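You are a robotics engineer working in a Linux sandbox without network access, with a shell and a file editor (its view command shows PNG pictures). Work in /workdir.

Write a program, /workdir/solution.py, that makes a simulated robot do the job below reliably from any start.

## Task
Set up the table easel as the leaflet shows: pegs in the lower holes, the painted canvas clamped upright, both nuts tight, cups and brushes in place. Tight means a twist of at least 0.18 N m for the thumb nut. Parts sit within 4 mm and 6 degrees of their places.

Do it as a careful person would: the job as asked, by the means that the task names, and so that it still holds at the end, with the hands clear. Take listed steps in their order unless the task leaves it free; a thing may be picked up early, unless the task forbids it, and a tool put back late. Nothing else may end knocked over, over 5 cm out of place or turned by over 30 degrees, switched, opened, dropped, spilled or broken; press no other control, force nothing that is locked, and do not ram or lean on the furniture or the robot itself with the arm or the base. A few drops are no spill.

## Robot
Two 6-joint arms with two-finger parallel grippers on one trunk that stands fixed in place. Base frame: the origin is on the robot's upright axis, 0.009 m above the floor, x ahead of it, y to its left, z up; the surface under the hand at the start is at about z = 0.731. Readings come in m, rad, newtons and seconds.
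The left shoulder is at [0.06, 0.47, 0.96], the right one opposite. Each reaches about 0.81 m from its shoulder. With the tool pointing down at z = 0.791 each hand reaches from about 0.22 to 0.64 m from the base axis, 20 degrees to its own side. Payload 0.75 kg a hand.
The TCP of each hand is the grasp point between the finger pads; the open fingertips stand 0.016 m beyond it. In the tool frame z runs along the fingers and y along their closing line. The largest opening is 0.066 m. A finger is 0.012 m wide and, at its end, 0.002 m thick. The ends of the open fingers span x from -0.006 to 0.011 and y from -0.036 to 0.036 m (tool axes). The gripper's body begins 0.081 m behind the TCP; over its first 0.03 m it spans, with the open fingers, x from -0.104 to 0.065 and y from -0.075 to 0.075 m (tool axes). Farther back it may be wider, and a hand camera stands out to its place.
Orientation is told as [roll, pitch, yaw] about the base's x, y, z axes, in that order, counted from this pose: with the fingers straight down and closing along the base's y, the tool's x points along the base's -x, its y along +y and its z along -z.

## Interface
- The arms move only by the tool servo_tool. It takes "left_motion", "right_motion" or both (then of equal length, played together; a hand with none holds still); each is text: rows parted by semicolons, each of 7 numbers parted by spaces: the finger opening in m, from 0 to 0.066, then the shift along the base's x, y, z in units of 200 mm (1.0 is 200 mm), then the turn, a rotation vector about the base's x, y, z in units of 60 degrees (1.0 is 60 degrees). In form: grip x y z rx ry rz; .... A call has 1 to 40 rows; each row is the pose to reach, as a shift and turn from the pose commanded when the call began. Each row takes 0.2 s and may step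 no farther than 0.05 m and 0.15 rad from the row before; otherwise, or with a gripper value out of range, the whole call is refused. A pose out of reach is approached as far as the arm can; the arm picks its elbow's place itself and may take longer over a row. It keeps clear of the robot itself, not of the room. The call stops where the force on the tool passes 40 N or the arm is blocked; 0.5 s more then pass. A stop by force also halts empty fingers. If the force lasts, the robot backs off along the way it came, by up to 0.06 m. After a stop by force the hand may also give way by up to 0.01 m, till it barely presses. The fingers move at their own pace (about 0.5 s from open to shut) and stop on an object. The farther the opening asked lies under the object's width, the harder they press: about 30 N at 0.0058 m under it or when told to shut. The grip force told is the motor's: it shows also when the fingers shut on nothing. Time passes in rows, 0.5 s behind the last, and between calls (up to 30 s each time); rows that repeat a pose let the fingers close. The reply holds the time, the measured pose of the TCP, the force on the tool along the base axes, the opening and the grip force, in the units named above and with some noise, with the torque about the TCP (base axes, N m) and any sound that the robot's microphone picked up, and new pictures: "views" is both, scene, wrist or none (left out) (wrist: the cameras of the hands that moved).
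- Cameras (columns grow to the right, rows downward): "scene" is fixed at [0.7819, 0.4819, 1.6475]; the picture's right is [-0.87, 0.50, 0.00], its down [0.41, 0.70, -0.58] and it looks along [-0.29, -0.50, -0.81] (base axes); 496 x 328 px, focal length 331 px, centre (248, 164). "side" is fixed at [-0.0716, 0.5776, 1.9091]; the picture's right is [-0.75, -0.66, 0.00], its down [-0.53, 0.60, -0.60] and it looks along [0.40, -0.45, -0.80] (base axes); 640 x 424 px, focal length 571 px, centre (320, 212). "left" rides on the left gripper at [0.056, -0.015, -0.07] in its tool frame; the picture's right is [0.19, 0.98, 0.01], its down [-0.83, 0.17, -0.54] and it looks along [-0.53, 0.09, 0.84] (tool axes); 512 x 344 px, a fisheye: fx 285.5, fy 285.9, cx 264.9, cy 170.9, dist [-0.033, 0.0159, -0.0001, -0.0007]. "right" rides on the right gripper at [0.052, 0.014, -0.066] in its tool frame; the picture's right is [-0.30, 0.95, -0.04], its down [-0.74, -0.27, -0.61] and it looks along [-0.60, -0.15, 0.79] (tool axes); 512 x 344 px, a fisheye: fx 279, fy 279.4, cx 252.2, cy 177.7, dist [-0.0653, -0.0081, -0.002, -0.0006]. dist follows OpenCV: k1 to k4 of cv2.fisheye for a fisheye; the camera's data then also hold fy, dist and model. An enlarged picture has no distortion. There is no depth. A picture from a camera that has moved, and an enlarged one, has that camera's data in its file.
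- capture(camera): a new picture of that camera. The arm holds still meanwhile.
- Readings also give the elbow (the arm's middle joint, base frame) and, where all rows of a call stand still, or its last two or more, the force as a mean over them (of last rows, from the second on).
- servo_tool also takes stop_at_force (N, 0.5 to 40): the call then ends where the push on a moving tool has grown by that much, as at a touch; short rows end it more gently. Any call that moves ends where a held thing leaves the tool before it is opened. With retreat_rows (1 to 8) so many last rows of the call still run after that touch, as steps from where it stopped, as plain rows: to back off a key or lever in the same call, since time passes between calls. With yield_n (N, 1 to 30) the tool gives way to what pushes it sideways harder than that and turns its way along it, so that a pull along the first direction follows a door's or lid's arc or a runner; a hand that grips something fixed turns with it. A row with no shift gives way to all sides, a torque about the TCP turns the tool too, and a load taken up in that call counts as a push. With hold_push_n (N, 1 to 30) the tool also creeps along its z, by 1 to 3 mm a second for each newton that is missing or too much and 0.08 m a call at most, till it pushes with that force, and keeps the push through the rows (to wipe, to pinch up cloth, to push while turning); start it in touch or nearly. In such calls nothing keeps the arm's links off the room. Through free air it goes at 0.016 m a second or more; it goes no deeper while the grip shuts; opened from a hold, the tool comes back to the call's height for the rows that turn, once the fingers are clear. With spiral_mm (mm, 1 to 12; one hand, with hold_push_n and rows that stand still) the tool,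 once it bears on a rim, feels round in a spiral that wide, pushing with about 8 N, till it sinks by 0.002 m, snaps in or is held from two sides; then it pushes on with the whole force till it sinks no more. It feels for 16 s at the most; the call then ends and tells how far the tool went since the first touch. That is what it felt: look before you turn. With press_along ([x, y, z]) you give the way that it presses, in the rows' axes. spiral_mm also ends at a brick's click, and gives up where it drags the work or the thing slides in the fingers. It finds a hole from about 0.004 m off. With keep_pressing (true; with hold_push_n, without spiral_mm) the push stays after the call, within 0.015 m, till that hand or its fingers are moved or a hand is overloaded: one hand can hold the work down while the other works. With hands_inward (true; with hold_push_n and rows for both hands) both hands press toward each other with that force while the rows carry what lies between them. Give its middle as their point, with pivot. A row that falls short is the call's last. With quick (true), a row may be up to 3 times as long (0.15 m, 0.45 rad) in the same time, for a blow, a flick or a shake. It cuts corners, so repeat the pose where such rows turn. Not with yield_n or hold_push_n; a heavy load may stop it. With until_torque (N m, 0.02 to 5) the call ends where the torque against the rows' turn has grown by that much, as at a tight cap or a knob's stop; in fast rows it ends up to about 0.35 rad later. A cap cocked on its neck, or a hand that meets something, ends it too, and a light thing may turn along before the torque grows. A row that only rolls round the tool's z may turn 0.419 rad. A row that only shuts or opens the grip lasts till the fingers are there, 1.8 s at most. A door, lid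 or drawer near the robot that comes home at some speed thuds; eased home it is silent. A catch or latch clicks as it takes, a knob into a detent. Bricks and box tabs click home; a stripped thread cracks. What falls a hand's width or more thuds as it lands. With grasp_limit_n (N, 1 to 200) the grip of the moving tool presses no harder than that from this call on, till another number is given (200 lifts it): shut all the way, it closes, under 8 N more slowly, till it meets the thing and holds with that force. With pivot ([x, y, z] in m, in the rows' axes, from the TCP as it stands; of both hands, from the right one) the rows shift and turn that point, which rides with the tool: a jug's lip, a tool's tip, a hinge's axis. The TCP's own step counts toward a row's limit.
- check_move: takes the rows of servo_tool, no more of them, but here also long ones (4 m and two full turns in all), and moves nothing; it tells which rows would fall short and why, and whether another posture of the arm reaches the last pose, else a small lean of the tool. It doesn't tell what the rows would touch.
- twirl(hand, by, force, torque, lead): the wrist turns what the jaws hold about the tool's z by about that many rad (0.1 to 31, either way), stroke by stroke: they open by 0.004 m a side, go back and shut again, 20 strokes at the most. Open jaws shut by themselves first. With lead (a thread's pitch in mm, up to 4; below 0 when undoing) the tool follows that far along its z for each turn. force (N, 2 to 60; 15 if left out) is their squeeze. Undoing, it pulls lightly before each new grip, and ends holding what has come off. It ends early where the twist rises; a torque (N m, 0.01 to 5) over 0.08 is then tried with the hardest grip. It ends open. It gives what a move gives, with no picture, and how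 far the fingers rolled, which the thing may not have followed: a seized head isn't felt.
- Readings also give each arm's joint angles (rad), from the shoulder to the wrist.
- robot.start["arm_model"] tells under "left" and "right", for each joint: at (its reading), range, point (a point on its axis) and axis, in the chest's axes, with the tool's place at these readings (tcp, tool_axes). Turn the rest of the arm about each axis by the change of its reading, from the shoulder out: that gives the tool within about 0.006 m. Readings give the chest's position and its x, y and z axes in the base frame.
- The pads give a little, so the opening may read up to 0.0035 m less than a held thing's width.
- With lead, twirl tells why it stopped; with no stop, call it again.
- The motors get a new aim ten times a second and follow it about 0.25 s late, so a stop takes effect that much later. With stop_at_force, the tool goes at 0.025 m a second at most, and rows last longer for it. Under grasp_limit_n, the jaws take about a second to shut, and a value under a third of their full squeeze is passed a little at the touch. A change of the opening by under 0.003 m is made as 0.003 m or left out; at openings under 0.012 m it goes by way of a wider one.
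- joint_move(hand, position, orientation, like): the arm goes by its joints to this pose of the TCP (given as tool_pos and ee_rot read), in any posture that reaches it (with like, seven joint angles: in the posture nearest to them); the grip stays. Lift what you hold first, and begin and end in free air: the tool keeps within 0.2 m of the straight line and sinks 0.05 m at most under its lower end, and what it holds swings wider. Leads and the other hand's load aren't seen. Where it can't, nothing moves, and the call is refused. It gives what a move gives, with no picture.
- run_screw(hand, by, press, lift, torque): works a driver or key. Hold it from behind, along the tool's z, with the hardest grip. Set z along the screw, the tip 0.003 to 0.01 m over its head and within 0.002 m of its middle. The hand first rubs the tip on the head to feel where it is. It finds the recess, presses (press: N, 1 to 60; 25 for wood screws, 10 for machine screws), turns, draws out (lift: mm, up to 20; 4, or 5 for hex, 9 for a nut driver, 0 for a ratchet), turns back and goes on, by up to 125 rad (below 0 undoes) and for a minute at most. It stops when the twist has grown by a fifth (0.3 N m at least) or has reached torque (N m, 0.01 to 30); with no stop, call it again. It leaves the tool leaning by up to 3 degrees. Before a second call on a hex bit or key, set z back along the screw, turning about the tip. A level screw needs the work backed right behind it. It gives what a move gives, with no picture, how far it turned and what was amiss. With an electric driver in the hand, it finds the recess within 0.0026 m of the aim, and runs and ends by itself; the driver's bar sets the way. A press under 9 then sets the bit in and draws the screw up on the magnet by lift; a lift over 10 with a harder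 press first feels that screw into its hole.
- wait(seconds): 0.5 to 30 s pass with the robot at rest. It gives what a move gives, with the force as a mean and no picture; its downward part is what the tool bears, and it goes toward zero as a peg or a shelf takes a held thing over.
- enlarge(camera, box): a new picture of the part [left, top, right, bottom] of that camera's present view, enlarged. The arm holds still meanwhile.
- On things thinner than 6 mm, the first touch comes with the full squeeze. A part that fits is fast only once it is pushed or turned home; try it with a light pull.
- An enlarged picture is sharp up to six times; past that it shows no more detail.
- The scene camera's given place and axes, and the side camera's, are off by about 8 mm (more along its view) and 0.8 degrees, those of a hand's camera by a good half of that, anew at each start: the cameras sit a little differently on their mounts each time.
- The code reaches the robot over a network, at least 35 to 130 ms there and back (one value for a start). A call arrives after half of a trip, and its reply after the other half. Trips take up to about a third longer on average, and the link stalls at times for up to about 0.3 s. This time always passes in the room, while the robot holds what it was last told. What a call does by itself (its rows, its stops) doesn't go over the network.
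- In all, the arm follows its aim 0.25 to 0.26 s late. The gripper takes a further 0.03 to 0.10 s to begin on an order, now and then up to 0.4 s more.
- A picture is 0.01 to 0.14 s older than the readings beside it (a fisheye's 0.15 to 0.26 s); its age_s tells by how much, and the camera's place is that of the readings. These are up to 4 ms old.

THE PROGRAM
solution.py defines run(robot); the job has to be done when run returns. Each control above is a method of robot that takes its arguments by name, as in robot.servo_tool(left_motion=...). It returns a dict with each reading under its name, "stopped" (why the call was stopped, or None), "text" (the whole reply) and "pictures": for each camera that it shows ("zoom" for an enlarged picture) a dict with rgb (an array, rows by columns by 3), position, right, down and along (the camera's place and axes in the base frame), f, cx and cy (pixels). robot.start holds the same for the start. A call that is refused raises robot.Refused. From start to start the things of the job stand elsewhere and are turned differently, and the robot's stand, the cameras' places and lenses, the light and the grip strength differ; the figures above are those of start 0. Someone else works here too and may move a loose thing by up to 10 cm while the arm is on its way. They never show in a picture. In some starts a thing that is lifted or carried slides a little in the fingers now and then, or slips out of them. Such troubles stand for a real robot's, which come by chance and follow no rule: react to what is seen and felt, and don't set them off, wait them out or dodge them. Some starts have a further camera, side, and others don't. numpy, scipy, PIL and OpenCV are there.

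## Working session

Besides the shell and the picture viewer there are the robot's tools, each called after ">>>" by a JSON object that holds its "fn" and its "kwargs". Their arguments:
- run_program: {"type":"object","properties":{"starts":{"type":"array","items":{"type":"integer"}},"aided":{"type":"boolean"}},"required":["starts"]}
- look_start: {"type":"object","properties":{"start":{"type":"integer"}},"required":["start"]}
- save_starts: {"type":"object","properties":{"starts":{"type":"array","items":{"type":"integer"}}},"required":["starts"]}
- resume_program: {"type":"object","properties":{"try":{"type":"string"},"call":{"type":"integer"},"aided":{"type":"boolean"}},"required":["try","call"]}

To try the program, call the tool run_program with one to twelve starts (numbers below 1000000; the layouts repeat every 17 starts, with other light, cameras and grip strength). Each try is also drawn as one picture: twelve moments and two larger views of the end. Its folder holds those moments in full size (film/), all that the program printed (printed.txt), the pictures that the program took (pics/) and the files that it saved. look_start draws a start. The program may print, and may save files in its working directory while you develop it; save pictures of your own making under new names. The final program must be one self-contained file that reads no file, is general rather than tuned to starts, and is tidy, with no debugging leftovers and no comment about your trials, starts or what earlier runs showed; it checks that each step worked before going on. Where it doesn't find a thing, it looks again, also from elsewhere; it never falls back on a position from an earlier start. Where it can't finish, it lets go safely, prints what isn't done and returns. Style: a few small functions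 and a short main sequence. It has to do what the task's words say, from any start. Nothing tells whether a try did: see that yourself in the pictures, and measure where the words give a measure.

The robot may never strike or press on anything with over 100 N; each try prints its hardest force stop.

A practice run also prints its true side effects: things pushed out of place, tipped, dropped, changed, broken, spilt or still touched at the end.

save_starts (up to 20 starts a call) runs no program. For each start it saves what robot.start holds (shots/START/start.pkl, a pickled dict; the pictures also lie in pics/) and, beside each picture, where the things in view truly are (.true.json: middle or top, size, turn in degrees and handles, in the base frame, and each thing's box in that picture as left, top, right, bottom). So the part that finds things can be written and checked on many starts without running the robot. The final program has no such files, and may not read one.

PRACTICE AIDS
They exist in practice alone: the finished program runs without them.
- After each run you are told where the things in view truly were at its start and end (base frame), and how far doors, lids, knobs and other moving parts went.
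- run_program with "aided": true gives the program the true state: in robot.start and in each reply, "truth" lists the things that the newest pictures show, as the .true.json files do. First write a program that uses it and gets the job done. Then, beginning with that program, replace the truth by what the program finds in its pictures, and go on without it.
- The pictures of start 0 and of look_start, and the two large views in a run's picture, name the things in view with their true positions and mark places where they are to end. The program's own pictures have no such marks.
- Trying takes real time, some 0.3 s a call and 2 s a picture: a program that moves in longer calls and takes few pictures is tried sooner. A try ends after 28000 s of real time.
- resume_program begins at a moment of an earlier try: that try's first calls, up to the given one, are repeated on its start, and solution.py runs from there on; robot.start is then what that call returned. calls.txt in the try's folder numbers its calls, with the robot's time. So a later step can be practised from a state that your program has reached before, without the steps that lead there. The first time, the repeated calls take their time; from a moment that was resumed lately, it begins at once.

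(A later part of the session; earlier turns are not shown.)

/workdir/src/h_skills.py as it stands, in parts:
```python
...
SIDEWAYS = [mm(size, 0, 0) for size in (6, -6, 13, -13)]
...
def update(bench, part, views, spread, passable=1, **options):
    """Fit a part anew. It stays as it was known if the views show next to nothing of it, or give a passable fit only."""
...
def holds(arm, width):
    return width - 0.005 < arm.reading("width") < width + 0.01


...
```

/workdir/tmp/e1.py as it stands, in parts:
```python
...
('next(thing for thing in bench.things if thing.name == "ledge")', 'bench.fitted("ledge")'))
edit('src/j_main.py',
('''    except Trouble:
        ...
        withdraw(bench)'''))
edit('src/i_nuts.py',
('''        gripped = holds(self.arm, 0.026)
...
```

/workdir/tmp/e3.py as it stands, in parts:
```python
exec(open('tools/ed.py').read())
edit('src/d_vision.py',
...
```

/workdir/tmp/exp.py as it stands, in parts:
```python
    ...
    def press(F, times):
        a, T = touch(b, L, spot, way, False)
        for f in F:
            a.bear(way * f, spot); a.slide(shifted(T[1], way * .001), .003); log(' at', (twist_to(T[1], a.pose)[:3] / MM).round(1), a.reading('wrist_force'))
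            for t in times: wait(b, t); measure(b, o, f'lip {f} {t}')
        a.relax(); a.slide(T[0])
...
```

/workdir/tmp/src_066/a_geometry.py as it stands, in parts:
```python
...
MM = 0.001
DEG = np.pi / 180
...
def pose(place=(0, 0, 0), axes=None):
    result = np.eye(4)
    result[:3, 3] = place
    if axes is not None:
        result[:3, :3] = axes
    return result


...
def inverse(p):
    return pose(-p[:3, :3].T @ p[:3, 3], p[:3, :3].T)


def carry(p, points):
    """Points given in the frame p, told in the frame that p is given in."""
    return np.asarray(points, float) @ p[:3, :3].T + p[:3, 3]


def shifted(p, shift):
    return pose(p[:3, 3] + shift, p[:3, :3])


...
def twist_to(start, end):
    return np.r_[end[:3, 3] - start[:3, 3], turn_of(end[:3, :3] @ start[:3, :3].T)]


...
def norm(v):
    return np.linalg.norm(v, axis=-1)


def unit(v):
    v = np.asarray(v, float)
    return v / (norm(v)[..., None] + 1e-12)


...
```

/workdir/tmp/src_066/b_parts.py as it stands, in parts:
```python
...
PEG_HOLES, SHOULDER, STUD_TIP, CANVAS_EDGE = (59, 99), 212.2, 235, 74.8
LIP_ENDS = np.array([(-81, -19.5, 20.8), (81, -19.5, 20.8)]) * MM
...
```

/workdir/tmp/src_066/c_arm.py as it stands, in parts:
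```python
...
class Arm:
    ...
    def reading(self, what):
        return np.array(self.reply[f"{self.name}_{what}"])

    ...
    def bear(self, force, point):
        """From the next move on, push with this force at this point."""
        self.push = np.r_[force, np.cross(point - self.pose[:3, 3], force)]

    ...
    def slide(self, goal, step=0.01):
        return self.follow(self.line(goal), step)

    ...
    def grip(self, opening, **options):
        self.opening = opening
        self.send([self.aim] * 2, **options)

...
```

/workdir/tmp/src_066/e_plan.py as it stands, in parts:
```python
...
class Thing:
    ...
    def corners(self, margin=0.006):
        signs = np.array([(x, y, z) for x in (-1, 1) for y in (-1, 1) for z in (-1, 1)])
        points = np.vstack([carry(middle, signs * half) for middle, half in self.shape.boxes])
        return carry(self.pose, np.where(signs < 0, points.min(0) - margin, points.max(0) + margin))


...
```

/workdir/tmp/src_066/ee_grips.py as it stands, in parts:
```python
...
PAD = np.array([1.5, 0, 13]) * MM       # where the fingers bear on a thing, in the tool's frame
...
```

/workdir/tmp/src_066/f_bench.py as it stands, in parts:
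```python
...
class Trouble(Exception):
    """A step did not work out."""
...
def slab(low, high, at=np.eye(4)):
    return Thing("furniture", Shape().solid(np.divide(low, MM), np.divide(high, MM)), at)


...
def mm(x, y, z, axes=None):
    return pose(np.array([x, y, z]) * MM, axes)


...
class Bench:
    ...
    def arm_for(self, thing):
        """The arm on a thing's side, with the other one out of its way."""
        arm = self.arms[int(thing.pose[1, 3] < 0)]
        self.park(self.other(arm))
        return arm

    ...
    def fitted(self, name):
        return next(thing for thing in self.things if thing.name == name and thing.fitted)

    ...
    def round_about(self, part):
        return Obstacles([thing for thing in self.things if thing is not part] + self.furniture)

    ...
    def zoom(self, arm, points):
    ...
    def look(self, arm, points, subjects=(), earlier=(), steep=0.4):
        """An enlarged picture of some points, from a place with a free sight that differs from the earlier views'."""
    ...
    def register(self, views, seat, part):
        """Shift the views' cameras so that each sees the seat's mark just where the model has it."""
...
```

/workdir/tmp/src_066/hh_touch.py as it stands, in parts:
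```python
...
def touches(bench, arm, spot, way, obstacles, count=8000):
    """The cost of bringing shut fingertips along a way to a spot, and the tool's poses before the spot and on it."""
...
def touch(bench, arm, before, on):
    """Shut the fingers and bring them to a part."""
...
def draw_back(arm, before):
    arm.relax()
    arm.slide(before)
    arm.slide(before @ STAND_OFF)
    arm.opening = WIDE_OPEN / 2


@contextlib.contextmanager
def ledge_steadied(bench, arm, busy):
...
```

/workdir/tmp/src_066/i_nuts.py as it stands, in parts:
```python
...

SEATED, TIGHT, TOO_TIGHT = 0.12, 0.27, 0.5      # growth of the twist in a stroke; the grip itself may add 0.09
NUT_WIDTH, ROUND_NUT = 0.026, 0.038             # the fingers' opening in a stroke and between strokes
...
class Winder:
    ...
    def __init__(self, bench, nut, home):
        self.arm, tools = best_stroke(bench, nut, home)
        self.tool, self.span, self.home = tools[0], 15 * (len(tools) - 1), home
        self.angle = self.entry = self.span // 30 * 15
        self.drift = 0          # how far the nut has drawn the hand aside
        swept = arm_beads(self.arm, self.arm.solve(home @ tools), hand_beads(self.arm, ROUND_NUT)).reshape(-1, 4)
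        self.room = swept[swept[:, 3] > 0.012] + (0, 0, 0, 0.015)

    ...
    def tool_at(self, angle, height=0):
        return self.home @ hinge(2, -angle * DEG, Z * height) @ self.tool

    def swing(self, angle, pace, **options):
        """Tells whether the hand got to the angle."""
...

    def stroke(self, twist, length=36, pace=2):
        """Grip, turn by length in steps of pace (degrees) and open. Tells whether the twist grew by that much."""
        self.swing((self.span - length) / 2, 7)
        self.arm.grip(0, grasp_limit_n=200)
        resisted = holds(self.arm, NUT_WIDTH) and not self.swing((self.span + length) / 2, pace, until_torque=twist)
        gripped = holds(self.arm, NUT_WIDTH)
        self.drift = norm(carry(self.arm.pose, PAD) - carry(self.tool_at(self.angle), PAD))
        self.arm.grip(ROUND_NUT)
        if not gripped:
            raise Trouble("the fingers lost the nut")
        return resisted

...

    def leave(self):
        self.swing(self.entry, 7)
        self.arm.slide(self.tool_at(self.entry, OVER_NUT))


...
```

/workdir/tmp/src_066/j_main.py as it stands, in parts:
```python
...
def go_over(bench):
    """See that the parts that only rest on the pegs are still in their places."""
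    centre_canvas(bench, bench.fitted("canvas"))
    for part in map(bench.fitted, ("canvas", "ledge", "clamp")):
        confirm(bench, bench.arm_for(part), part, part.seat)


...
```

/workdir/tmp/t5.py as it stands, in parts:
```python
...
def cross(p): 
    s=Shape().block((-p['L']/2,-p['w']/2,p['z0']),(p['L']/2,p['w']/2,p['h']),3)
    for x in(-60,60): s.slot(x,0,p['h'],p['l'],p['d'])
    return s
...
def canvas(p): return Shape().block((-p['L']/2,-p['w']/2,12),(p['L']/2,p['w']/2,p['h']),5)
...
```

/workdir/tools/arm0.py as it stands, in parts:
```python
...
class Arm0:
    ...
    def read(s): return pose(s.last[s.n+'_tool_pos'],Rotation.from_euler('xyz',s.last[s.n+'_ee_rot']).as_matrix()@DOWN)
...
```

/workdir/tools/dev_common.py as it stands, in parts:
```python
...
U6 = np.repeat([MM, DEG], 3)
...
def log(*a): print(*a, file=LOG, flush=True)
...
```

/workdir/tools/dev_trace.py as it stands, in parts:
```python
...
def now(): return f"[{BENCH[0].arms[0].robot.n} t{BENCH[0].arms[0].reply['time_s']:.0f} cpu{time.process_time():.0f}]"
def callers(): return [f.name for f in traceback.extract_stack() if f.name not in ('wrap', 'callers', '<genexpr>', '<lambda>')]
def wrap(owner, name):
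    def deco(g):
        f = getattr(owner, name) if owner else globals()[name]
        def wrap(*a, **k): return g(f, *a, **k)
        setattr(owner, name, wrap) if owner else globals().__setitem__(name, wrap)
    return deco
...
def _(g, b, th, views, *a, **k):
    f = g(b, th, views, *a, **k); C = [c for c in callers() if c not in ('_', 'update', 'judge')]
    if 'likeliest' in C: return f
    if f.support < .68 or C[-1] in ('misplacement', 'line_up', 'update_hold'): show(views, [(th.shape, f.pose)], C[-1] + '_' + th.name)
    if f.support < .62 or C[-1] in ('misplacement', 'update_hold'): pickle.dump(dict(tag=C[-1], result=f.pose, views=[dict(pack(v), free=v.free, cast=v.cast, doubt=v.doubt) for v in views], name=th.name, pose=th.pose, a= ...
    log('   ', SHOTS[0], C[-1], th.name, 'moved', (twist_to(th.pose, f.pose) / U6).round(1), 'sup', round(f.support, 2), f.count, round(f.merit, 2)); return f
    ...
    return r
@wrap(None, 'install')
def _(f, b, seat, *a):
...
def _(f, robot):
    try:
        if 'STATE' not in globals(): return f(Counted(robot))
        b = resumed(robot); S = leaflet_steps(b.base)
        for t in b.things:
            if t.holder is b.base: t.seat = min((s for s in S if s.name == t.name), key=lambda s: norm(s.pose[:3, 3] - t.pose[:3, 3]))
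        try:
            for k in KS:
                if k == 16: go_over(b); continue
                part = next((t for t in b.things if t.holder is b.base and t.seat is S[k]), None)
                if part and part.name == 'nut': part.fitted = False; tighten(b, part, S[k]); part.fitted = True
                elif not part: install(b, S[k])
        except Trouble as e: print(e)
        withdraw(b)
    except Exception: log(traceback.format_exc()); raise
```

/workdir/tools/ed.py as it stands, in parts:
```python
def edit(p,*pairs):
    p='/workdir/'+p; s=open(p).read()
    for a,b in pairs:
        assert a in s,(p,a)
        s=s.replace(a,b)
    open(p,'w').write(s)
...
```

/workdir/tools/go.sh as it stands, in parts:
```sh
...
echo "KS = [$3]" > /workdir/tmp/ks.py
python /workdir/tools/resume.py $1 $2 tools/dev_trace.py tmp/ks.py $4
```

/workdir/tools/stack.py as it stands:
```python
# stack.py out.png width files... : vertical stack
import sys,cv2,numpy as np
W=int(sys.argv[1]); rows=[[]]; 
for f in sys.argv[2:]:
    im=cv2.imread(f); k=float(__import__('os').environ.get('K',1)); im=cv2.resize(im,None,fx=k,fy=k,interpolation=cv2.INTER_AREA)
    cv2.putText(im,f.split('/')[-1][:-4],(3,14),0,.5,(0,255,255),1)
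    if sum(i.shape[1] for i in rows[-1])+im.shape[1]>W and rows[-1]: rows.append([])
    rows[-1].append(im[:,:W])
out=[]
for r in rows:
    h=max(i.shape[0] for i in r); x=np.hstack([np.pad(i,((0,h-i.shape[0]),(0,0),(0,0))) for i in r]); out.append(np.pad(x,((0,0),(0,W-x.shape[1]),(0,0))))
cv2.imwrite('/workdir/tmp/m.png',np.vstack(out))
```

View /workdir/tmp/m.png

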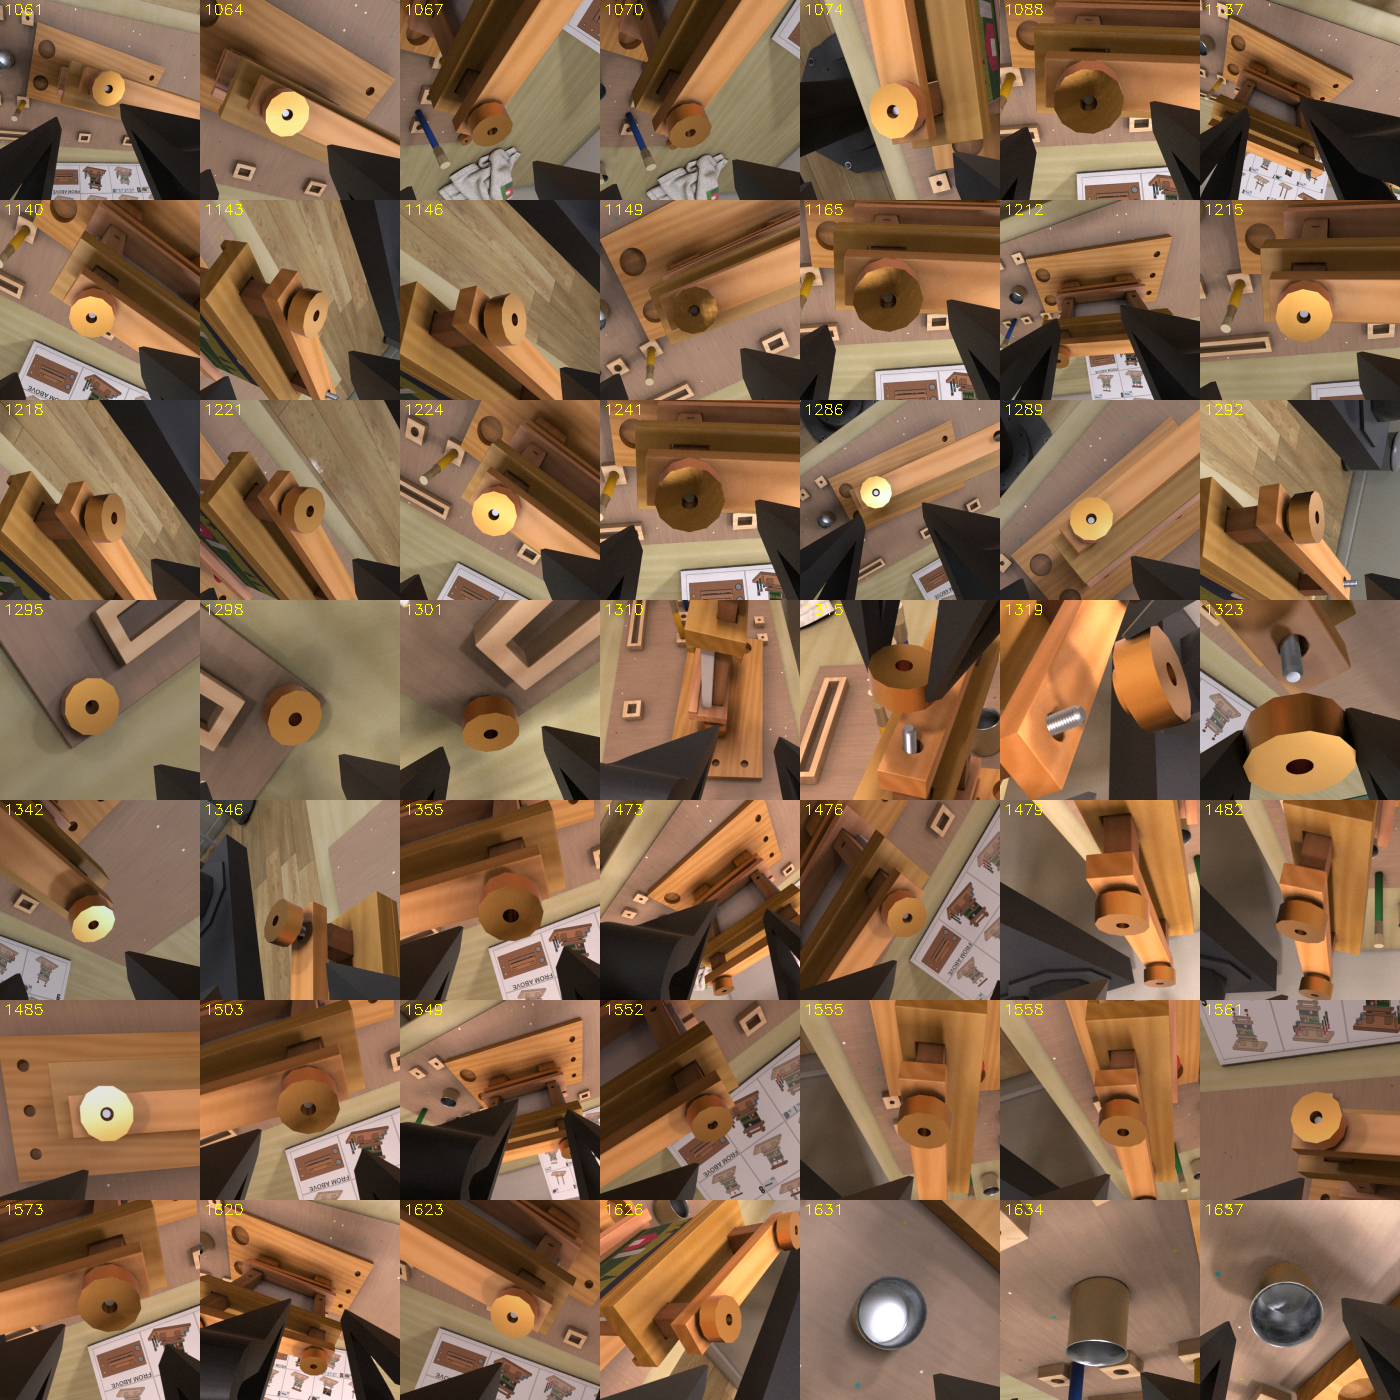

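```bash
cd /workdir && cat src/b_parts.py; grep -n "FINGERTIP\|^PAD\|STAND_OFF =" src/*.py | head; grep -n "STATE" runs/066_start108/log.txt | tr '\n' ' '
```

```text
# ---------------------------------------------------------------- the kit (mm)
# A part's frame: x along the easel toward its brush end, y toward its back, z up from the part's foot.

FEET, PLATE, SOCKET_FLOOR, SOCKET_HEIGHT = 1.3, 20.2, 2.6, 38
SOCKETS = [pose(np.array([x, -5.6, PLATE]) * MM, turn(-X * 10 * DEG)) for x in (-60, 60)]
CUP_PLACES = [(-122, -35), (-122, 35)]
BRUSH_PLACES = {"yellow brush": (126, -46), "green brush": (126, 0), "blue brush": (126, 46)}
CUP_DEPTH, BRUSH_DEPTH = 13, 14
PEG_HOLES, SHOULDER, STUD_TIP, CANVAS_EDGE = (59, 99), 212.2, 235, 74.8
LIP_ENDS = np.array([(-81, -19.5, 20.8), (81, -19.5, 20.8)]) * MM
THREAD = 5.5 * MM               # a nut's way from where it is set on to the head rail


def base_shape():
    shape = Shape().block((-148, -75, 0), (148, 75, PLATE), gap=5)
    socket = Shape().prism([(-16.8, -3), (16.8, 3), (16.8, SOCKET_HEIGHT), (-16.8, SOCKET_HEIGHT)], -18.85, 18.85, 3)
    socket.solid((-18.85, -16.8, 0), (18.85, 16.8, SOCKET_HEIGHT)).slot(0, 0, SOCKET_HEIGHT, 18.2, 14.1)
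    for place in SOCKETS:
        shape.join(socket, place)
    for place in CUP_PLACES:
        shape.ring((*place, PLATE), 17.0, dark=True, count=40)
    for place in BRUSH_PLACES.values():
        shape.ring((*place, PLATE), 5.9, dark=True)
    return shape


def upright_shape():
    shape = Shape().block((-8.9, -6.9, 2), (8.9, 6.9, 204.5), 3).rod(SHOULDER, STUD_TIP, 3, gap=1.5)
    shape.solid((-6.6, -4.5, 204.5), (6.6, 4.5, SHOULDER))
    shape.slot(0, 0, SHOULDER, 13.2, 9, dark=False).ring((0, 0, STUD_TIP), 2, wall=True, count=10)
    for height in PEG_HOLES:
        for side in (1, -1):
            shape.ring((0, 6.9 * side, height), 2.9, Y * side, dark=True)
    return shape


def rail_shape(section, solids, holes_at):
    shape = Shape().prism(section, -87.8, 87.8, 3)
    for y0, y1, z0, z1 in solids:
        shape.solid((-87.8, y0, z0), (87.8, y1, z1))
    for x in (-60, 60):
        shape.slot(x, holes_at, solids[0][2], 19.6, 15.6, -Z).slot(x, holes_at, solids[0][3], 19.6, 15.6)
    return shape


def head_rail_shape():
    shape = Shape().block((-77.9, -10.9, 0), (77.9, 10.9, 11.9), 3)
    for x in (-60, 60):
        shape.ring((x, 0, 0), 4.45, -Z, dark=True).ring((x, 0, 11.9), 4.45, dark=True)
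    return shape


def peg_shape():
    shape = Shape().rod(0, 16, 3, gap=1).rod(16, 34, 7, gap=1).coloured((0.55, 0.02), 3, 21, 28)
    return shape.ring((0, 0, 0), 2.5, -Z, True, count=10).ring((0, 0, 16), 7, -Z, True).ring((0, 0, 34), 5.5, Z, True)


def nut_shape():
    corners = [(13.5 * np.cos(angle), 13.5 * np.sin(angle)) for angle in np.arange(12) * 30 * DEG]
    shape = Shape().join(Shape().prism(corners, 4, 15, 4), pose(axes=turn(-Y * 90 * DEG)))
    shape.coloured((0.08, 0.45), 8, 14).ring((0, 0, 0), 3.3, -Z, dark=True)
    return shape.ring((0, 0, 15), 3.3, dark=True).solid((-13.3, -13.3, 0), (13.3, 13.3, 15), (0.7, 0.7, 1))


def cup_shape():
    shape = Shape().rod(0, 38, 16.8).ring((0, 0, 0.7), 16.3, -Z, True, count=40)
    shape.ring((0, 0, 1.3), 15.7, count=40).blunt = 0.8 * MM
    shape.cores = [(flat_pose(0, 0, 19 * MM, angle) @ pose(X * 15.9 * MM), np.array([0.5, 4.5, 19]) * MM)
                   for angle in np.arange(12) * 30 * DEG]
    return shape.ring((0, 0, 38), 17.4, Z, True, count=40).coloured((-0.15, -0.23), 9, 35)


def brush_shape(height, radius, tint):
    shape = Shape().rod(0, height - 36, 6).rod(height - 29, height - 13, radius).ring((0, 0, 0.5), 5.5, -Z, True)
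    shape.ring((0, 0, height - 36), 6, -Z, True).ring((0, 0, height), radius + 0.6, Z, True)
    shape.coloured(tint, 1, *range(21, height - 36, 14))
    return shape.solid((-radius, -radius, height - 36), (radius, radius, height), (0.7, 0.7, 1))


def holders_shape():
    """The square holders that are fixed on the project mat: x away from the robot, z up from its face."""
    shape = Shape()
    for x, ys, half in ((125, (100, -40), (15, 17)), (35, (-210, -275, -340), (14, 14)), (-135, (-200, -255), (11, 11))):
        for y in ys:
            shape.block((*np.subtract((x, y), half), 0), (*np.add((x, y), half), 12), 6)
    return shape


BASE, HOLDERS = base_shape(), holders_shape()
MAT = holders_shape().block((-170, -400, -6), (170, 400, 0), 8).block((121, -358, 0), (149, -192, 12), 10)
SHAPES = {
    "upright": upright_shape(),
    "cross rail": rail_shape([(-14, 0), (14, 0), (14, 13.9), (-14, 13.9)], [(-14, 14, 0, 13.9)], 0),
    "ledge": rail_shape([(-24, 0), (24, 0), (24, 13.9), (-14, 13.9), (-14, 20.8), (-24, 20.8)],
                        [(-24, 24, 0, 13.9), (-24, -14, 0, 20.8)], 10),
    "clamp": rail_shape([(-22.4, 0), (-16.4, 0), (-16.4, 6), (16.5, 6), (16.5, 0), (22.4, 0), (22.4, 19.9), (-22.4, 19.9)],
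                        [(-22.4, 22.4, 6, 19.9), (-22.4, -16.4, 0, 8), (16.5, 22.4, 0, 8)], 6.5),
    "head rail": head_rail_shape(),
    "peg": peg_shape(),
    "canvas": Shape().block((-CANVAS_EDGE, -6, 0), (CANVAS_EDGE, 6, 100), 3).coloured((-0.12, -0.17), (60, 0), 98),
    "nut": nut_shape(),
    "cup": cup_shape(),
    "yellow brush": brush_shape(101, 5, (0.14, 0.55)),
    "green brush": brush_shape(111, 6.5, (-0.5, 0.25)),
    "blue brush": brush_shape(121, 8, (-0.36, -0.52)),
}
src/ee_grips.py:5:PAD = np.array([1.5, 0, 13]) * MM       # where the fingers bear on a thing, in the tool's frame
src/ee_grips.py:6:FINGERTIP = np.array([(-6.5, 0, 16), (9.5, 0, 16)]) * MM
src/ee_grips.py:7:STAND_OFF = pose(-Z * 0.03)
src/ee_grips.py:49:        grip.tool = shifted(grip.tool, down * (reach * MM - (carry(grip.tool, FINGERTIP) @ down).max()))
src/h_skills.py:281:    tools[:, 2, 3] = carry(part.pose, part.shape.rows[:, :3])[:, 2].min() + 4 * MM - (tools[:, 2, :3] @ FINGERTIP.T).min(1)
src/hh_touch.py:9:    ends = FINGERTIP @ np.swapaxes(axes, 1, 2)
21:STATE s0 call 136 time 306.5 35:STATE s1 call 190 time 389.0 50:STATE s2 call 255 time 490.1 64:STATE s3 call 317 time 583.4 78:STATE s4 call 373 time 683.6 101:STATE s5 call 487 time 901.9 115:STATE s6 call 554 time 1008.1 129:STATE s7 call 603 time 1086.4 147:STATE s8 call 674 time 1194.6 161:STATE s9 call 728 time 1269.1 181:STATE n9 call 803 time 1379.5 205:STATE n9 call 928 time 1717.8 228:STATE n9 call 1013 time 1876.1 249:STATE n9 call 1087 time 2011.1 270:STATE n9 call 1161 time 2146.8 286:STATE s10 call 1228 time 2265.8 300:STATE n10 call 1281 time 2345.0 324:STATE n10 call 1418 time 2681.9 345:STATE n10 call 1493 time 2826.6 362:STATE s11 call 1557 time 2959.3 376:STATE s12 call 1622 time 3060.1 390:STATE s13 call 1671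 time 3144.0 407:STATE s14 call 1755 time 3272.0 424:STATE s15 call 1836 time 3427.6 448:STATE end call 1919 time 3576.5 
```

```bash
cd /workdir && K=0.7 python tools/stack.py 1420 runs/066_start114/v073* runs/066_start114/v074* runs/066_start114/v075*; python - <<'E'
import glob,cv2,numpy as np
for s in (102,108,114):
    F=sorted(glob.glob(f'/workdir/runs/066_start{s}/pics/*zoom.png'))[::20]
    print(s,[int(cv2.imread(f).mean()) for f in F])
E
grep -h "sup" runs/066_start114/log.txt | awk '{print $(NF-1)}' | tr '\n' ' '
```

```text
102 [105, 138, 104, 121, 105, 109, 102, 103, 106, 139, 133]
108 [88, 93, 71, 93, 92, 72, 76, 75, 99, 68, 111, 65, 94]
114 [101, 100, 73, 103, 114, 83, 108, 84, 103, 100, 98, 81]
657 911 290 748 195 204 456 874 308 521 241 186 539 496 164 310 160 536 441 444 167 140 72 451 93 90 55 130 80 459 117 119 116 49 411 81 78 462 135 133 39 514 199 384 107 414 663 655 229 273 36 374 395 397 124 561 292 525 548 472 471 785 779 790 791 490 466 474 474 805 800 795 795 480 480 287 168 514 515 397 330 171 138 410 413 278 161 77 392 141 141 150 73 409 166 166 83 313 159 159 161 56 161 166 128 67 440 130 116 81 177 64 362 117 110 83 211 77 132 24 97 182 180 176 192 92 273 142 150 149 195 27 275 70 70 136 52 50 35 46 212 
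```

View /workdir/tmp/m.png

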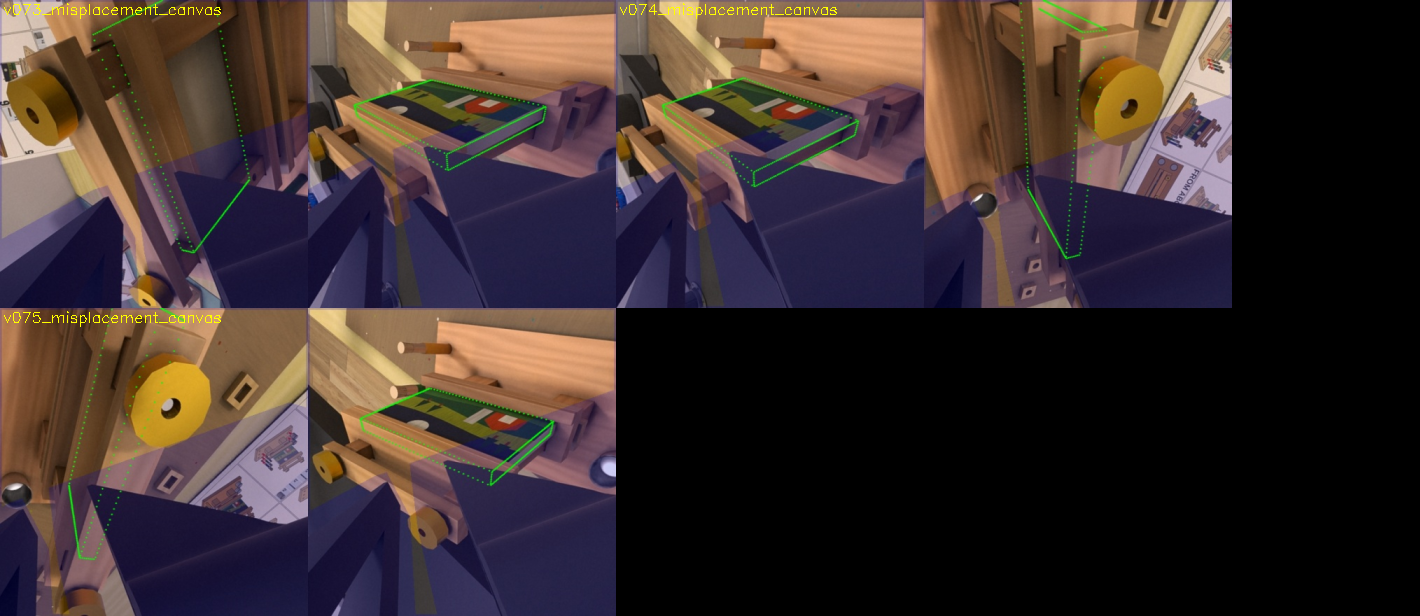

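```bash
cd /workdir && cat tools/resume.py tools/dev_common.py tools/dev_setup.py; grep -n "LOOSE =\|ON_TABLE =" src/*.py; sed -n '/^class Fit/,$p' src/d_vision.py
```

```text
# usage: resume.py TRYDIR tag devfile...   builds solution.py for resuming
import sys,pickle,subprocess,glob
sys.path.insert(0,'/workdir/tools')
from embed import embed
d=glob.glob(f'/workdir/runs/{sys.argv[1]}*')[0]
if sys.argv[2]=='survey':
    S=pickle.load(open(d+'/survey.pkl','rb')); S={k:S[k] for k in('base','arms','truth')}; S['call']=85
else: S=pickle.load(open(f'{d}/state_{sys.argv[2]}.pkl','rb'))
embed(S); subprocess.run(['python','/workdir/tools/build.py','tools/dev_common.py','tmp/state.py','tools/dev_setup.py']+sys.argv[3:]); print('try',d.split('/')[-1],'call',S['call'])
import pickle, time
np.set_printoptions(precision=2, suppress=True, linewidth=190)
U6 = np.repeat([MM, DEG], 3)
LOG = open('log.txt', 'w')
def log(*a): print(*a, file=LOG, flush=True)
def pack(v):
    return dict(rgb=v.rgb, pose=v.pose, focus=v.focus, centre=v.centre, dist=v.dist, arm=v.arm.name, opening=v.opening, told=v.told_joints, mount=v.arm.mount, told_mount=v.arm.told_mount)
def arm_state(a): return dict(offsets=a.offsets, shoulder=a.shoulder, mount=a.mount, aim=a.aim, way=a.way, opening=a.opening, lagv=(a.lag.values, a.lag.doubt), sure=a.sure, casts=a.casts)
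def true_pose(t): return flat_pose(*t['centre'][:2], t['foot_top_z'][0], t['yaw'] * DEG)
def kind_of(n): return {'easel upright':'upright','rest peg':'peg','picture ledge':'ledge','top clamp':'clamp','painted canvas':'canvas','dipper cup':'cup','thumb nut':'nut','easel base':'base'}.get(n,n.replace('stencil ',''))
class Counted:
    def __init__(s, robot, n=0): s.robot, s.n, s.start, s.talk = robot, n, robot.start, False
    def __getattr__(s, k):
        f = getattr(s.robot, k)
        if k == 'Refused': return f
        def call(**kw):
            s.n += 1; r = f(**kw)
            if r.get('truth'): s.truth = r['truth']
            if k not in ('capture', 'enlarge') and (r.get('stopped') or s.talk or any(l and not l.startswith(('left', 'right', 'chest', 'time', 'stops so far')) for l in r['text'].split('\n'))): 'torque grew' in str(r.get('stopped')) or log('CALL', s.n, k, [l[:300] for l in r['text'].split('\n') if not l.startswith(('left', 'right', 'chest', 'pic', 'time'))])
            return r
        return call
def resumed(robot):
    R = Counted(robot, STATE['call'])
    R.start = dict(robot.start, pictures={n: R.capture(camera=n)['pictures'][n] for n in ('left', 'right')})
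    R.start.update({k: v for k, v in R.wait(seconds=.5).items() if k != 'pictures'})
    b = MAIN(R)
    for a, s in zip(b.arms, STATE['arms']): a.__dict__.update(s)
    for a in b.arms:
        if hasattr(a, 'lagv'): a.lag.values, a.lag.doubt = a.lagv
    if 'things' in STATE:
        load_state(b, STATE)
    else:
        tr = STATE['truth']; W = shifted(STATE['base'], -Z * FEET * MM) @ inverse(true_pose(tr[0]))
        b.base = Thing('base', BASE, STATE['base']); b.floor = b.base.pose[2, 3] - FEET * MM
        b.things = [b.base] + [Thing(kind_of(t['name']), SHAPES[kind_of(t['name'])], W @ true_pose(t)) for t in tr[1:]]
        b.furniture += [slab((0.2, -1, 0), (1, 1, b.floor)), slab((max(t.pose[0, 3] for t in b.things if t.name == 'upright') + .05, -.2, 0), (1, .2, 1.02))]
    return b
def load_state(b, S):
    mk = lambda n, boxes, local: Thing(n, BASE if n == 'base' else MAT if n == 'mat' else SHAPES[n] if n in SHAPES else shape_of(boxes), local)
    b.things = [mk(n, bx, l) for n, bx, l, h in S['things']]; b.furniture = [mk(n, bx, l) for n, bx, l in S['furniture']]
    for t, (n, bx, l, h) in zip(b.things, S['things']): t.holder = None if h is None else (b.arms + b.things)[h]
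    for t, f in zip(b.things, S.get('fitted', [t.holder is b.things[0] for t in b.things])): t.fitted = f
    b.base = b.things[0]; b.floor = S['floor']; b.__dict__.update(S.get('more', {})); b.unexplored = []
    if b.furniture[0].name != 'mat': b.furniture.insert(0, Thing('mat', MAT, flat_pose(.505, -.036, b.floor, -3 * DEG)))
    b.mat = b.furniture[0]
def shape_of(boxes): s = Shape(); s.boxes = [x[:2] for x in boxes]; return s
def save(b, tag):
    R = b.arms[0].robot
    pickle.dump(dict(call=R.n, arms=[arm_state(a) for a in b.arms], floor=b.floor, fitted=[t.fitted for t in b.things], things=[(t.name, t.shape.boxes, t.local, (b.arms + b.things).index(t.holder) if t.holder else None) for t in b.things], furniture=[(t.name, t.shape.boxes, t.local) for t in b.furniture], more={k: getattr(b, k) for k in ('last_seen',) if hasattr(b, k)}), open(f'state_{tag}.pkl', 'wb'))
    log('STATE', tag, 'call', R.n, 'time', b.arms[0].reply['time_s'])
SHOTS = [0]
def show(views, items, tag):
    ims = []
    for v in views:
        im = v.rgb[..., ::-1].copy(); im[v.free == 0] = im[v.free == 0] * .8 + (40, 0, 0)
        for sh, T in items:
            eye = carry(inverse(T), v.pose[:3, 3]); p = sh.outline(eye)[0]; p = p[~sh.hides(eye, p)]
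            for u in v.pixels(carry(T, p)):
                if abs(u).max() < 3000: cv2.circle(im, tuple((u * 4).round().astype(int).tolist()), 3, (0, 255, 0), -1, cv2.LINE_AA, 2)
        ims.append(cv2.resize(im, (im.shape[1] * 440 // im.shape[0], 440), interpolation=cv2.INTER_AREA))
    SHOTS[0] += 1; cv2.imwrite(f'v{SHOTS[0]:03d}_{tag}.jpg'.replace(' ', ''), np.hstack(ims))
src/d_vision.py:5:ON_TABLE = [0.005, 0.005, 1e-5, 1e-5, 1e-5, 0.03]
src/g_search.py:8:LOOSE = [0.005] * 3 + [0.05, 0.05, 0.15]
class Fit:
    """A shape's pose fitted to the edges in some views, and how well they bear it out.

    spread gives how far it may lie from the guess (3 shifts, 3 turns) in the axes of frame.
    With a slack of 1 each camera may shift as far as its place is in doubt."""

    def __init__(self, views, shape, guess, spread, frame=None, covers=(), reach=8 * MM, slack=1e-6):
        self.frame, self.blunt = squared(guess if frame is None else frame), shape.blunt
        in_frame = squared(inverse(self.frame) @ guess)
        prior = np.linalg.inv(block_diag(np.diag(spread) ** 2, *(slack * view.doubt for view in views)))
        self.values, self.pose = np.zeros(len(prior)), guess
        for span in reach * np.array([1, 1, 0.7, 0.5, 0.35, 0.25, 0.15]):
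            matches = [match_edges(view, shape, self.seen_by(view, k), span, covers) for k, view in enumerate(views)]
            for _ in range(3):
                parts = [self.errors(view, k, matches[k], span) for k, view in enumerate(views)]
                miss, slope, weight, close = map(np.concatenate, zip(*parts))
                knowledge = slope.T @ (slope * weight[:, None])
                self.values -= np.linalg.solve(knowledge + prior, slope.T @ (weight * miss) + prior @ self.values)
                self.pose = self.frame @ nudged(np.eye(4), self.values[:6]) @ in_frame
        self.knowledge, self.count = knowledge[:6, :6], len(close)
        self.support = close.sum() / (self.count + 8)
        shares = np.concatenate([match[3] for match in matches])
        self.merit = close @ shares / (shares.sum() + 2)        # like support, but short edges count as much as long ones

    def seen_by(self, view, index):
        return shifted(self.pose, view.pose[:3, :3] @ self.values[6 + 3 * index:9 + 3 * index])

    def errors(self, view, index, match, span):
        point, pixel, normal, weight, clear, scale = match
        world = carry(self.seen_by(view, index), point)
        here = view.pixels(world + np.vstack([np.zeros(3), np.eye(3) * 1e-5])[:, None])
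        miss = ((here[0] - pixel) * normal).sum(1)
        by_shift = ((here[1:] - here[0]) * normal).sum(2).T / 1e-5
        slope = np.zeros((len(point), len(self.values)))
        slope[:, :3] = by_shift @ self.frame[:3, :3]
        slope[:, 3:6] = np.cross(carry(inverse(self.frame), world), slope[:, :3])
        slope[:, 6 + 3 * index:9 + 3 * index] = by_shift @ view.pose[:3, :3]
        noise = max(0.3 * span * scale, 0.5)
        close = (abs(miss) < max(0.8, self.blunt * scale)) * np.minimum(3 * clear, 1)
        return miss, slope, weight * clear / (1 + (miss / noise) ** 2) ** 2 / (2 * noise) ** 2, close


def chroma(tones):
    """Colours apart from their brightness: how much redder than green, and how much greener than blue."""
    return -np.diff(np.log(tones + 12))


def likeness(colour, tint):
    """From 0 to 1: how far colours depart from the mat's in the way that the tint does."""
    along, across = colour @ tint, colour @ (tint[1], -tint[0])
    return np.clip((along - 0.6 * abs(across)) / np.dot(tint, tint), 0, 1)


def storey(points):
    return np.round(points[:, 2] / 0.007) * 0.007


class Grid:
    """A level raster over the table on which the evidence of several views is gathered."""

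    def __init__(self, views, low, high, step):
        self.views, self.step, self.levels = views, step, {}
        self.places = np.stack(np.meshgrid(*(np.arange(a, b, step) for a, b in zip(low, high)), indexing="ij"), -1)

    def evidence(self, height):
        """At a height: level edges (cosine and sine of twice their normal's angle), plumb edges and colour."""
        if height not in self.levels:
            points = np.insert(self.places, 2, height, 2)
            total = np.zeros(points.shape[:2] + (6,), np.float32)
            for view in self.views:
                cells = 8 * np.argwhere(view.shows(view.pixels(points[::8, ::8])))
                if len(cells):
                    area = tuple(slice(max(a - 8, 0), b + 8) for a, b in zip(cells.min(0), cells.max(0)))
                    total[area] += self.from_above(view, points[area])
            self.levels[height] = total[..., :5] / (total[..., 5:] + 0.3)
        return self.levels[height]

    def from_above(self, view, points):
        pixels, sight = view.pixels(points), points - view.pose[:3, 3]
        shown = cv2.erode(view.shows(pixels).astype(np.uint8), np.ones((3, 3)))
        scale = view.focus[0] / np.median(norm(sight))
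        flat = cv2.GaussianBlur(sample(view.blurred(0.5 * self.step * scale), pixels), (0, 0), 0.7)
        slope = (cv2.Sobel(flat, -1, 0, 1) + 1j * cv2.Sobel(flat, -1, 1, 0)) / (8 * flat.mean(2, keepdims=True) + 100)
        square = (slope ** 2).sum(2)
        edge = square / (abs(square) + 0.05 ** 2)
        plumb = -(edge * np.exp(-2j * np.arctan2(sight[..., 1], sight[..., 0]))).real
        return np.dstack([edge.real, edge.imag, plumb, chroma(flat) - view.cast, shown]) * shown[..., None]

    def mean_round(self, terms, yaw):
        """For each place the mean of some fields over spots round it. A term is (field, spots, weights)."""
        total = 0
        for field, spots, weights in terms:
            cells = np.round(spots[:, :2] @ turn(-Z * yaw)[:2, :2] / self.step).astype(int)
            kernel = np.zeros(2 * abs(cells).max(0) + 1, np.float32)
            np.add.at(kernel, tuple((cells + abs(cells).max(0)).T), weights(yaw))
            total = total + cv2.filter2D(np.float32(field), -1, kernel, borderType=cv2.BORDER_CONSTANT)
        return total / sum(len(spots) for _, spots, _ in terms)

    def edge_terms(self, shape, floor):
        point, tangent = shape.outline(Z * 9)[:2]
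        level = (abs(tangent[:, 2]) < 0.3) & ~shape.hides(Z * 9, point)
        plumb = shape.rows[abs(shape.rows[:, 5]) > 0.99, :3]
        if len(plumb) > 4 * level.sum():
            field = np.mean([self.evidence(floor + height)[..., 2] for height in np.unique(storey(plumb))[3::4]], 0)
            return [(field, plumb, lambda yaw: 1)]
        terms = []
        for height in np.unique(storey(point[level])):
            here = level & (storey(point) == height)
            angle = np.arctan2(tangent[here, 1], tangent[here, 0])
            if here.sum() > 0.15 * level.sum():
                terms += [(self.evidence(floor + height)[..., k], point[here], lambda yaw, a=angle, f=wave: -2 * f(2 * (a + yaw)))
                          for k, wave in enumerate((np.cos, np.sin))]
        return terms

    def match(self, shape, floor, yaws):
        """For each place how well the evidence bears out that the shape stands there, and at which yaw."""
        edges, spots = self.edge_terms(shape, floor), shape.spots
        colours = [(likeness(self.evidence(floor + height)[..., 3:], shape.tint), spots[storey(spots) == height], lambda yaw: 1)
                   for height in np.unique(storey(spots))]
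        best, best_yaw = np.zeros((2,) + self.places.shape[:2])
        for yaw in yaws:
            score = (self.mean_round(edges, yaw) + 0.1) * (self.mean_round(colours, yaw) if colours else 1)
            best, best_yaw = np.maximum(best, score), np.where(score > best, yaw, best_yaw)
        return best, best_yaw

    def peaks(self, scores, count, apart):
        """The cells of the highest scores that lie apart."""
        scores, found = scores.copy(), []
        for _ in range(count):
            found.append(np.unravel_index(scores.argmax(), scores.shape))
            scores[norm(self.places - self.places[found[-1]]) < apart] = -9
        return found


def search_base(view, middle, span, yaws):
    """The best fit of the base in one view, whose camera need not be calibrated yet."""
    grid = Grid([view], middle[:2] - span - 0.17, middle[:2] + span + 0.17, 3.5 * MM)
    near = abs(grid.places - middle[:2]).max(2) < span
    guesses = []
    for floor in middle[2] + np.array([-0.024, -0.012, 0, 0.012, 0.024]):
        scores, best_yaws = grid.match(BASE, floor, yaws)
        cell = grid.peaks(scores * near, 1, 0)[0]
        guesses.append((scores[cell], flat_pose(*grid.places[cell], floor, best_yaws[cell])))
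    guesses = [guess for _, guess in sorted(guesses, key=lambda g: -g[0])[:2]]
    if np.ptp(yaws) > np.pi:
        guesses += [guess @ flat_pose(0, 0, 0, np.pi) for guess in guesses]
    fits = [Fit([view], BASE, guess, [0.02] * 3 + [0.06] * 3, reach=9 * MM) for guess in guesses]
    fits = [Fit([view], BASE, fit.pose, [0.02] * 3 + [0.06] * 3, reach=5 * MM) for fit in fits]
    return max(fits, key=lambda fit: fit.support)


def search_mat(views, middle):
    """The best fit of the mat, on which the given point lies."""
    grid = Grid(views, middle[:2] - (0.35, 0.7), middle[:2] + (0.35, 0.7), 3 * MM)
    near = (abs(grid.places - middle[:2]) < (0.11, 0.25)).all(2)
    fits = []
    for shape in (HOLDERS, MAT):
        scores, yaws = grid.match(shape, middle[2], np.arange(-20, 20, 0.5) * DEG)
        fits += [Fit(views, MAT, flat_pose(*grid.places[cell], middle[2], yaws[cell]), ON_TABLE)
                 for cell in grid.peaks(scores * near, 4, 0.015)]
    return max(fits, key=lambda fit: fit.merit)


def calibrate(arms, sightings, base):
    """Fit both arms' errors and the base's pose to (view, base seen from its camera, knowledge)."""
    expected = np.r_[[0.02] * 3, [0.035] * 3, [0.008] * 3, [0.004] * 3, [0.008] * 3]
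    scatter = np.diag(np.repeat([0.15 * MM, 0.0008], 3) ** 2)
    weights = [np.linalg.cholesky(np.linalg.inv(np.linalg.inv(knowledge + np.eye(6)) + scatter)).T
               for _, _, knowledge in sightings]

    def misses(values):
        for arm, errors in zip(arms, values[6:].reshape(2, 15)):
            arm.correct(errors * expected)
        where = nudged(base, values[:6] * 0.01)
        seen = [weight @ twist_to(np.eye(4), inverse(where) @ view.arm.camera_for(view.told_joints) @ from_camera)
                for (view, from_camera, _), weight in zip(sightings, weights)]
        return np.r_[np.ravel(seen), values[6:], where[:2, 2] / 0.002]

    values = least_squares(misses, np.zeros(36), loss="soft_l1", f_scale=2.0).x
    misses(values)
    return nudged(base, values[:6] * 0.01)
```

```bash
cd /workdir && python - <<'E'
exec(open('tools/ed.py').read())
s=open('src/hh_touch.py').read()
i=s.index('@contextlib.contextmanager')
s=s[:i]+'''def press(arm, on, way):
    """Go on from a touch with a light force. Tells whether the fingers come to bear on something."""
    arm.bear(way * 2.5, carry(on, PAD))
    for _ in range(3):
        depth = twist_to(on, arm.pose)[:3] @ way
        arm.slide(shifted(on, way * depth), 0.003)
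        if twist_to(on, arm.pose)[:3] @ way < depth + 1.2 * MM:
            return True
    return False


@contextlib.contextmanager
def ledge_steadied(bench, arm, busy):
    """Keep a fingertip on the ledge's lip, clear of the busy spheres. A ledge that tips back works the pegs out."""
    ledge = bench.fitted("ledge")
    down, obstacles = -ledge.pose[:3, 2], bench.round_about(ledge)
    spot = min(carry(ledge.pose, LIP_ENDS), key=lambda end: norm(end - arm.shoulder))
    inward, obstacles.spheres = ledge.pose[:3, 1] + 0.7 * unit(ledge.pose[:3, 3] - spot), busy
    cost, tools = touches(bench, arm, spot, down, obstacles)
    for shift in (0, 3 * MM, 6 * MM) if np.isfinite(cost) else ():
        before, on = pose(inward * shift) @ tools
        touch(bench, arm, before, on)
        try:
            if press(arm, on, down):
                return (yield)
        finally:
            draw_back(arm, before)
    raise Trouble("no hand can steady the ledge")


def canvas_offset(bench, canvas):
    """How far the canvas lies from the middle of the ledge, as seen at both of its side edges."""
    views, canvas.local = [], canvas.seat.local
    for x in (-CANVAS_EDGE, -CANVAS_EDGE, CANVAS_EDGE, CANVAS_EDGE):
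        edge = slab(Z * 0.025, Z * 0.07, canvas.pose @ mm(x, 0, 0))
        points = np.vstack([edge.corners(0.005), edge.corners(0.025)])
        views.append(bench.look(bench.arm_for(edge), points, [canvas], [canvas] + views[-1:]))
    bench.register(views, canvas.seat, canvas)
    update(bench, canvas, views, [0.005, 0.002, 0.003, 0.02, 0.01, 0.015], slides=SIDEWAYS)
    return carry(inverse(canvas.seat.pose), canvas.pose[:3, 3])[0]


def centre_canvas(bench, canvas):
    """The canvas may wander along the ledge as the nuts are turned. Push it back by its edge."""
    seat, side = canvas.seat, 0
    stops = {way: way * (CANVAS_EDGE + 1) * MM for way in (-1, 0, 1)}       # where a push from each side is to end
    for _ in range(7):
        off = canvas_offset(bench, canvas)
        if abs(off) < 2 * MM:
            return
        stops[side] -= 0.7 * off
        side = np.sign(off)
        spot = carry(seat.pose, (stops[side], 0, 0.045))
        options = [(*touches(bench, arm, spot, -side * seat.pose[:3, 0], bench.round_about(canvas)), arm) for arm in bench.arms]
        cost, (before, on), arm = min(options, key=lambda option: option[0])
        if np.isfinite(cost):
            touch(bench, arm, before, on)
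            draw_back(arm, before)
    raise Trouble("the canvas does not stay in the middle")
'''
open('src/hh_touch.py','w').write(s)
s=open('src/i_nuts.py').read()
i,j=s.index('    def stroke(self'),s.index('    def leave(self')
s=s[:i]+'''    def check_grip(self):
        if not holds(self.arm, NUT_WIDTH):
            raise Trouble("the fingers lost the nut")

    @contextlib.contextmanager
    def gripping(self, angle):
        self.swing(angle, 7)
        self.arm.grip(0, grasp_limit_n=200)
        try:
            self.check_grip()
            yield
            self.check_grip()
        finally:
            self.arm.grip(ROUND_NUT)

    def resists(self, length, pace):
        """Turn the nut by length in steps of pace (degrees). Tells whether it resisted."""
        with self.gripping((self.span - length) / 2):
            return not self.swing((self.span + length) / 2, pace, until_torque=SEATED)

    def torque_at(self, angle):
        self.swing(angle, 2)
        return self.arm.reading("ft_torque") @ self.home[:3, 2]

    def twist(self):
        """Turn on till the twist is ample, the fingers have slipped or the easel turns along. Gives the greatest twist."""
        first, *angles = self.span / 2 + np.arange(-18, 19, 4)
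        self.swing(first, 7)
        idle, greatest = np.median([self.torque_at(angle) for angle in angles]), 0
        with self.gripping(first):
            for angle in angles:
                greatest = max(greatest, self.torque_at(angle) - idle)
                if greatest > AMPLE or norm(carry(self.arm.pose, PAD) - carry(self.tool_at(angle), PAD)) > 6 * MM:
                    break
        return greatest

    def wind(self):
        """Run the nut down and tighten it. Tells whether it has borne enough twist twice running."""
        seated = any(self.resists(self.span, 6) and self.resists(36, 2) for _ in range(3600 // self.span))
        return seated and any(self.twist() > TIGHT and self.twist() > TIGHT for _ in range(5))

'''+s[j:]
s=s.replace("SEATED, TIGHT, TOO_TIGHT = 0.12, 0.27, 0.5      # growth of the twist in a stroke; the grip itself may add 0.09","SEATED, TIGHT, AMPLE = 0.12, 0.21, 0.34         # twists in N m")
s=s.replace("        self.drift = 0          # how far the nut has drawn the hand aside\n","")
open('src/i_nuts.py','w').write(s)
edit('src/j_main.py',('("canvas", "ledge", "clamp")','("ledge", "clamp")'))
edit('tools/dev_trace.py',("@wrap(None, 'install')","""@wrap(Winder, 'torque_at')
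def _(f, w, a):
    r = f(w, a); w.seen.append((r, w.arm.reading('width') / MM, norm(carry(w.arm.pose, PAD) - carry(w.tool_at(a), PAD)) / MM, np.cross(w.arm.pose[:3, 3] - carry(w.arm.pose, PAD), w.arm.reading('wrist_force')) @ w.home[:3, 2])); return r
@wrap(Winder, 'twist')
def _(f, w):
    w.seen = []; r = f(w); S = np.array(w.seen); log('    twist', round(r, 2), 'idle', (S[:9, 0] * 100).round().astype(int), 'T', (S[9:, 0] * 100).round().astype(int), 'w', (S[9:, 1] * 10 - 250).round().astype(int), 'drift', S[9:, 2].max().round(1), 'lever', (S[9:, 3] - np.median(S[:9, 3]))[S[9:, 0].argmax()].round(2), now()); return r
@wrap(None, 'press')
def _(f, a, on, way): r = f(a, on, way); log('  press', r, (twist_to(on, a.pose)[:3] / MM).round(1), a.reading('wrist_force')); return r
@wrap(None, 'canvas_offset')
def _(f, b, c): r = f(b, c); log('  CANVAS', (carry(inverse(c.seat.pose), c.pose[:3, 3]) / MM).round(1)); return r
@wrap(Arm, 'travel')
def _(f, a, path, *k):
    r = f(a, path, *k); e = twist_to(a.tool_at(path[-1]), a.pose) / U6
    if r and norm(e[:3]) > 6: log('  ASTRAY', now(), a.name, e.round(1), 'joints', ((a.joints - path[-1]) / DEG).round(1), 'at', (path[-1] / DEG).round(), callers()[-4:])
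    return r
@wrap(None, 'install')"""),("('misplacement', 'line_up', 'update_hold'): show","('misplacement', 'line_up', 'update_hold', 'canvas_offset'): show"),("C[-1] in ('misplacement', 'update_hold'): pickle","C[-1] in ('misplacement', 'update_hold', 'canvas_offset'): pickle"),("if k == 16: go_over(b); continue","if k == 16: go_over(b); continue\n                if k == 17: canvas_offset(b, b.fitted('canvas')); continue"))
E
tools/go.sh 066_start108 s7 "7,8,9,10,17,17,17,16"
```

```text
2543 lines
try 066_start108 call 603
```

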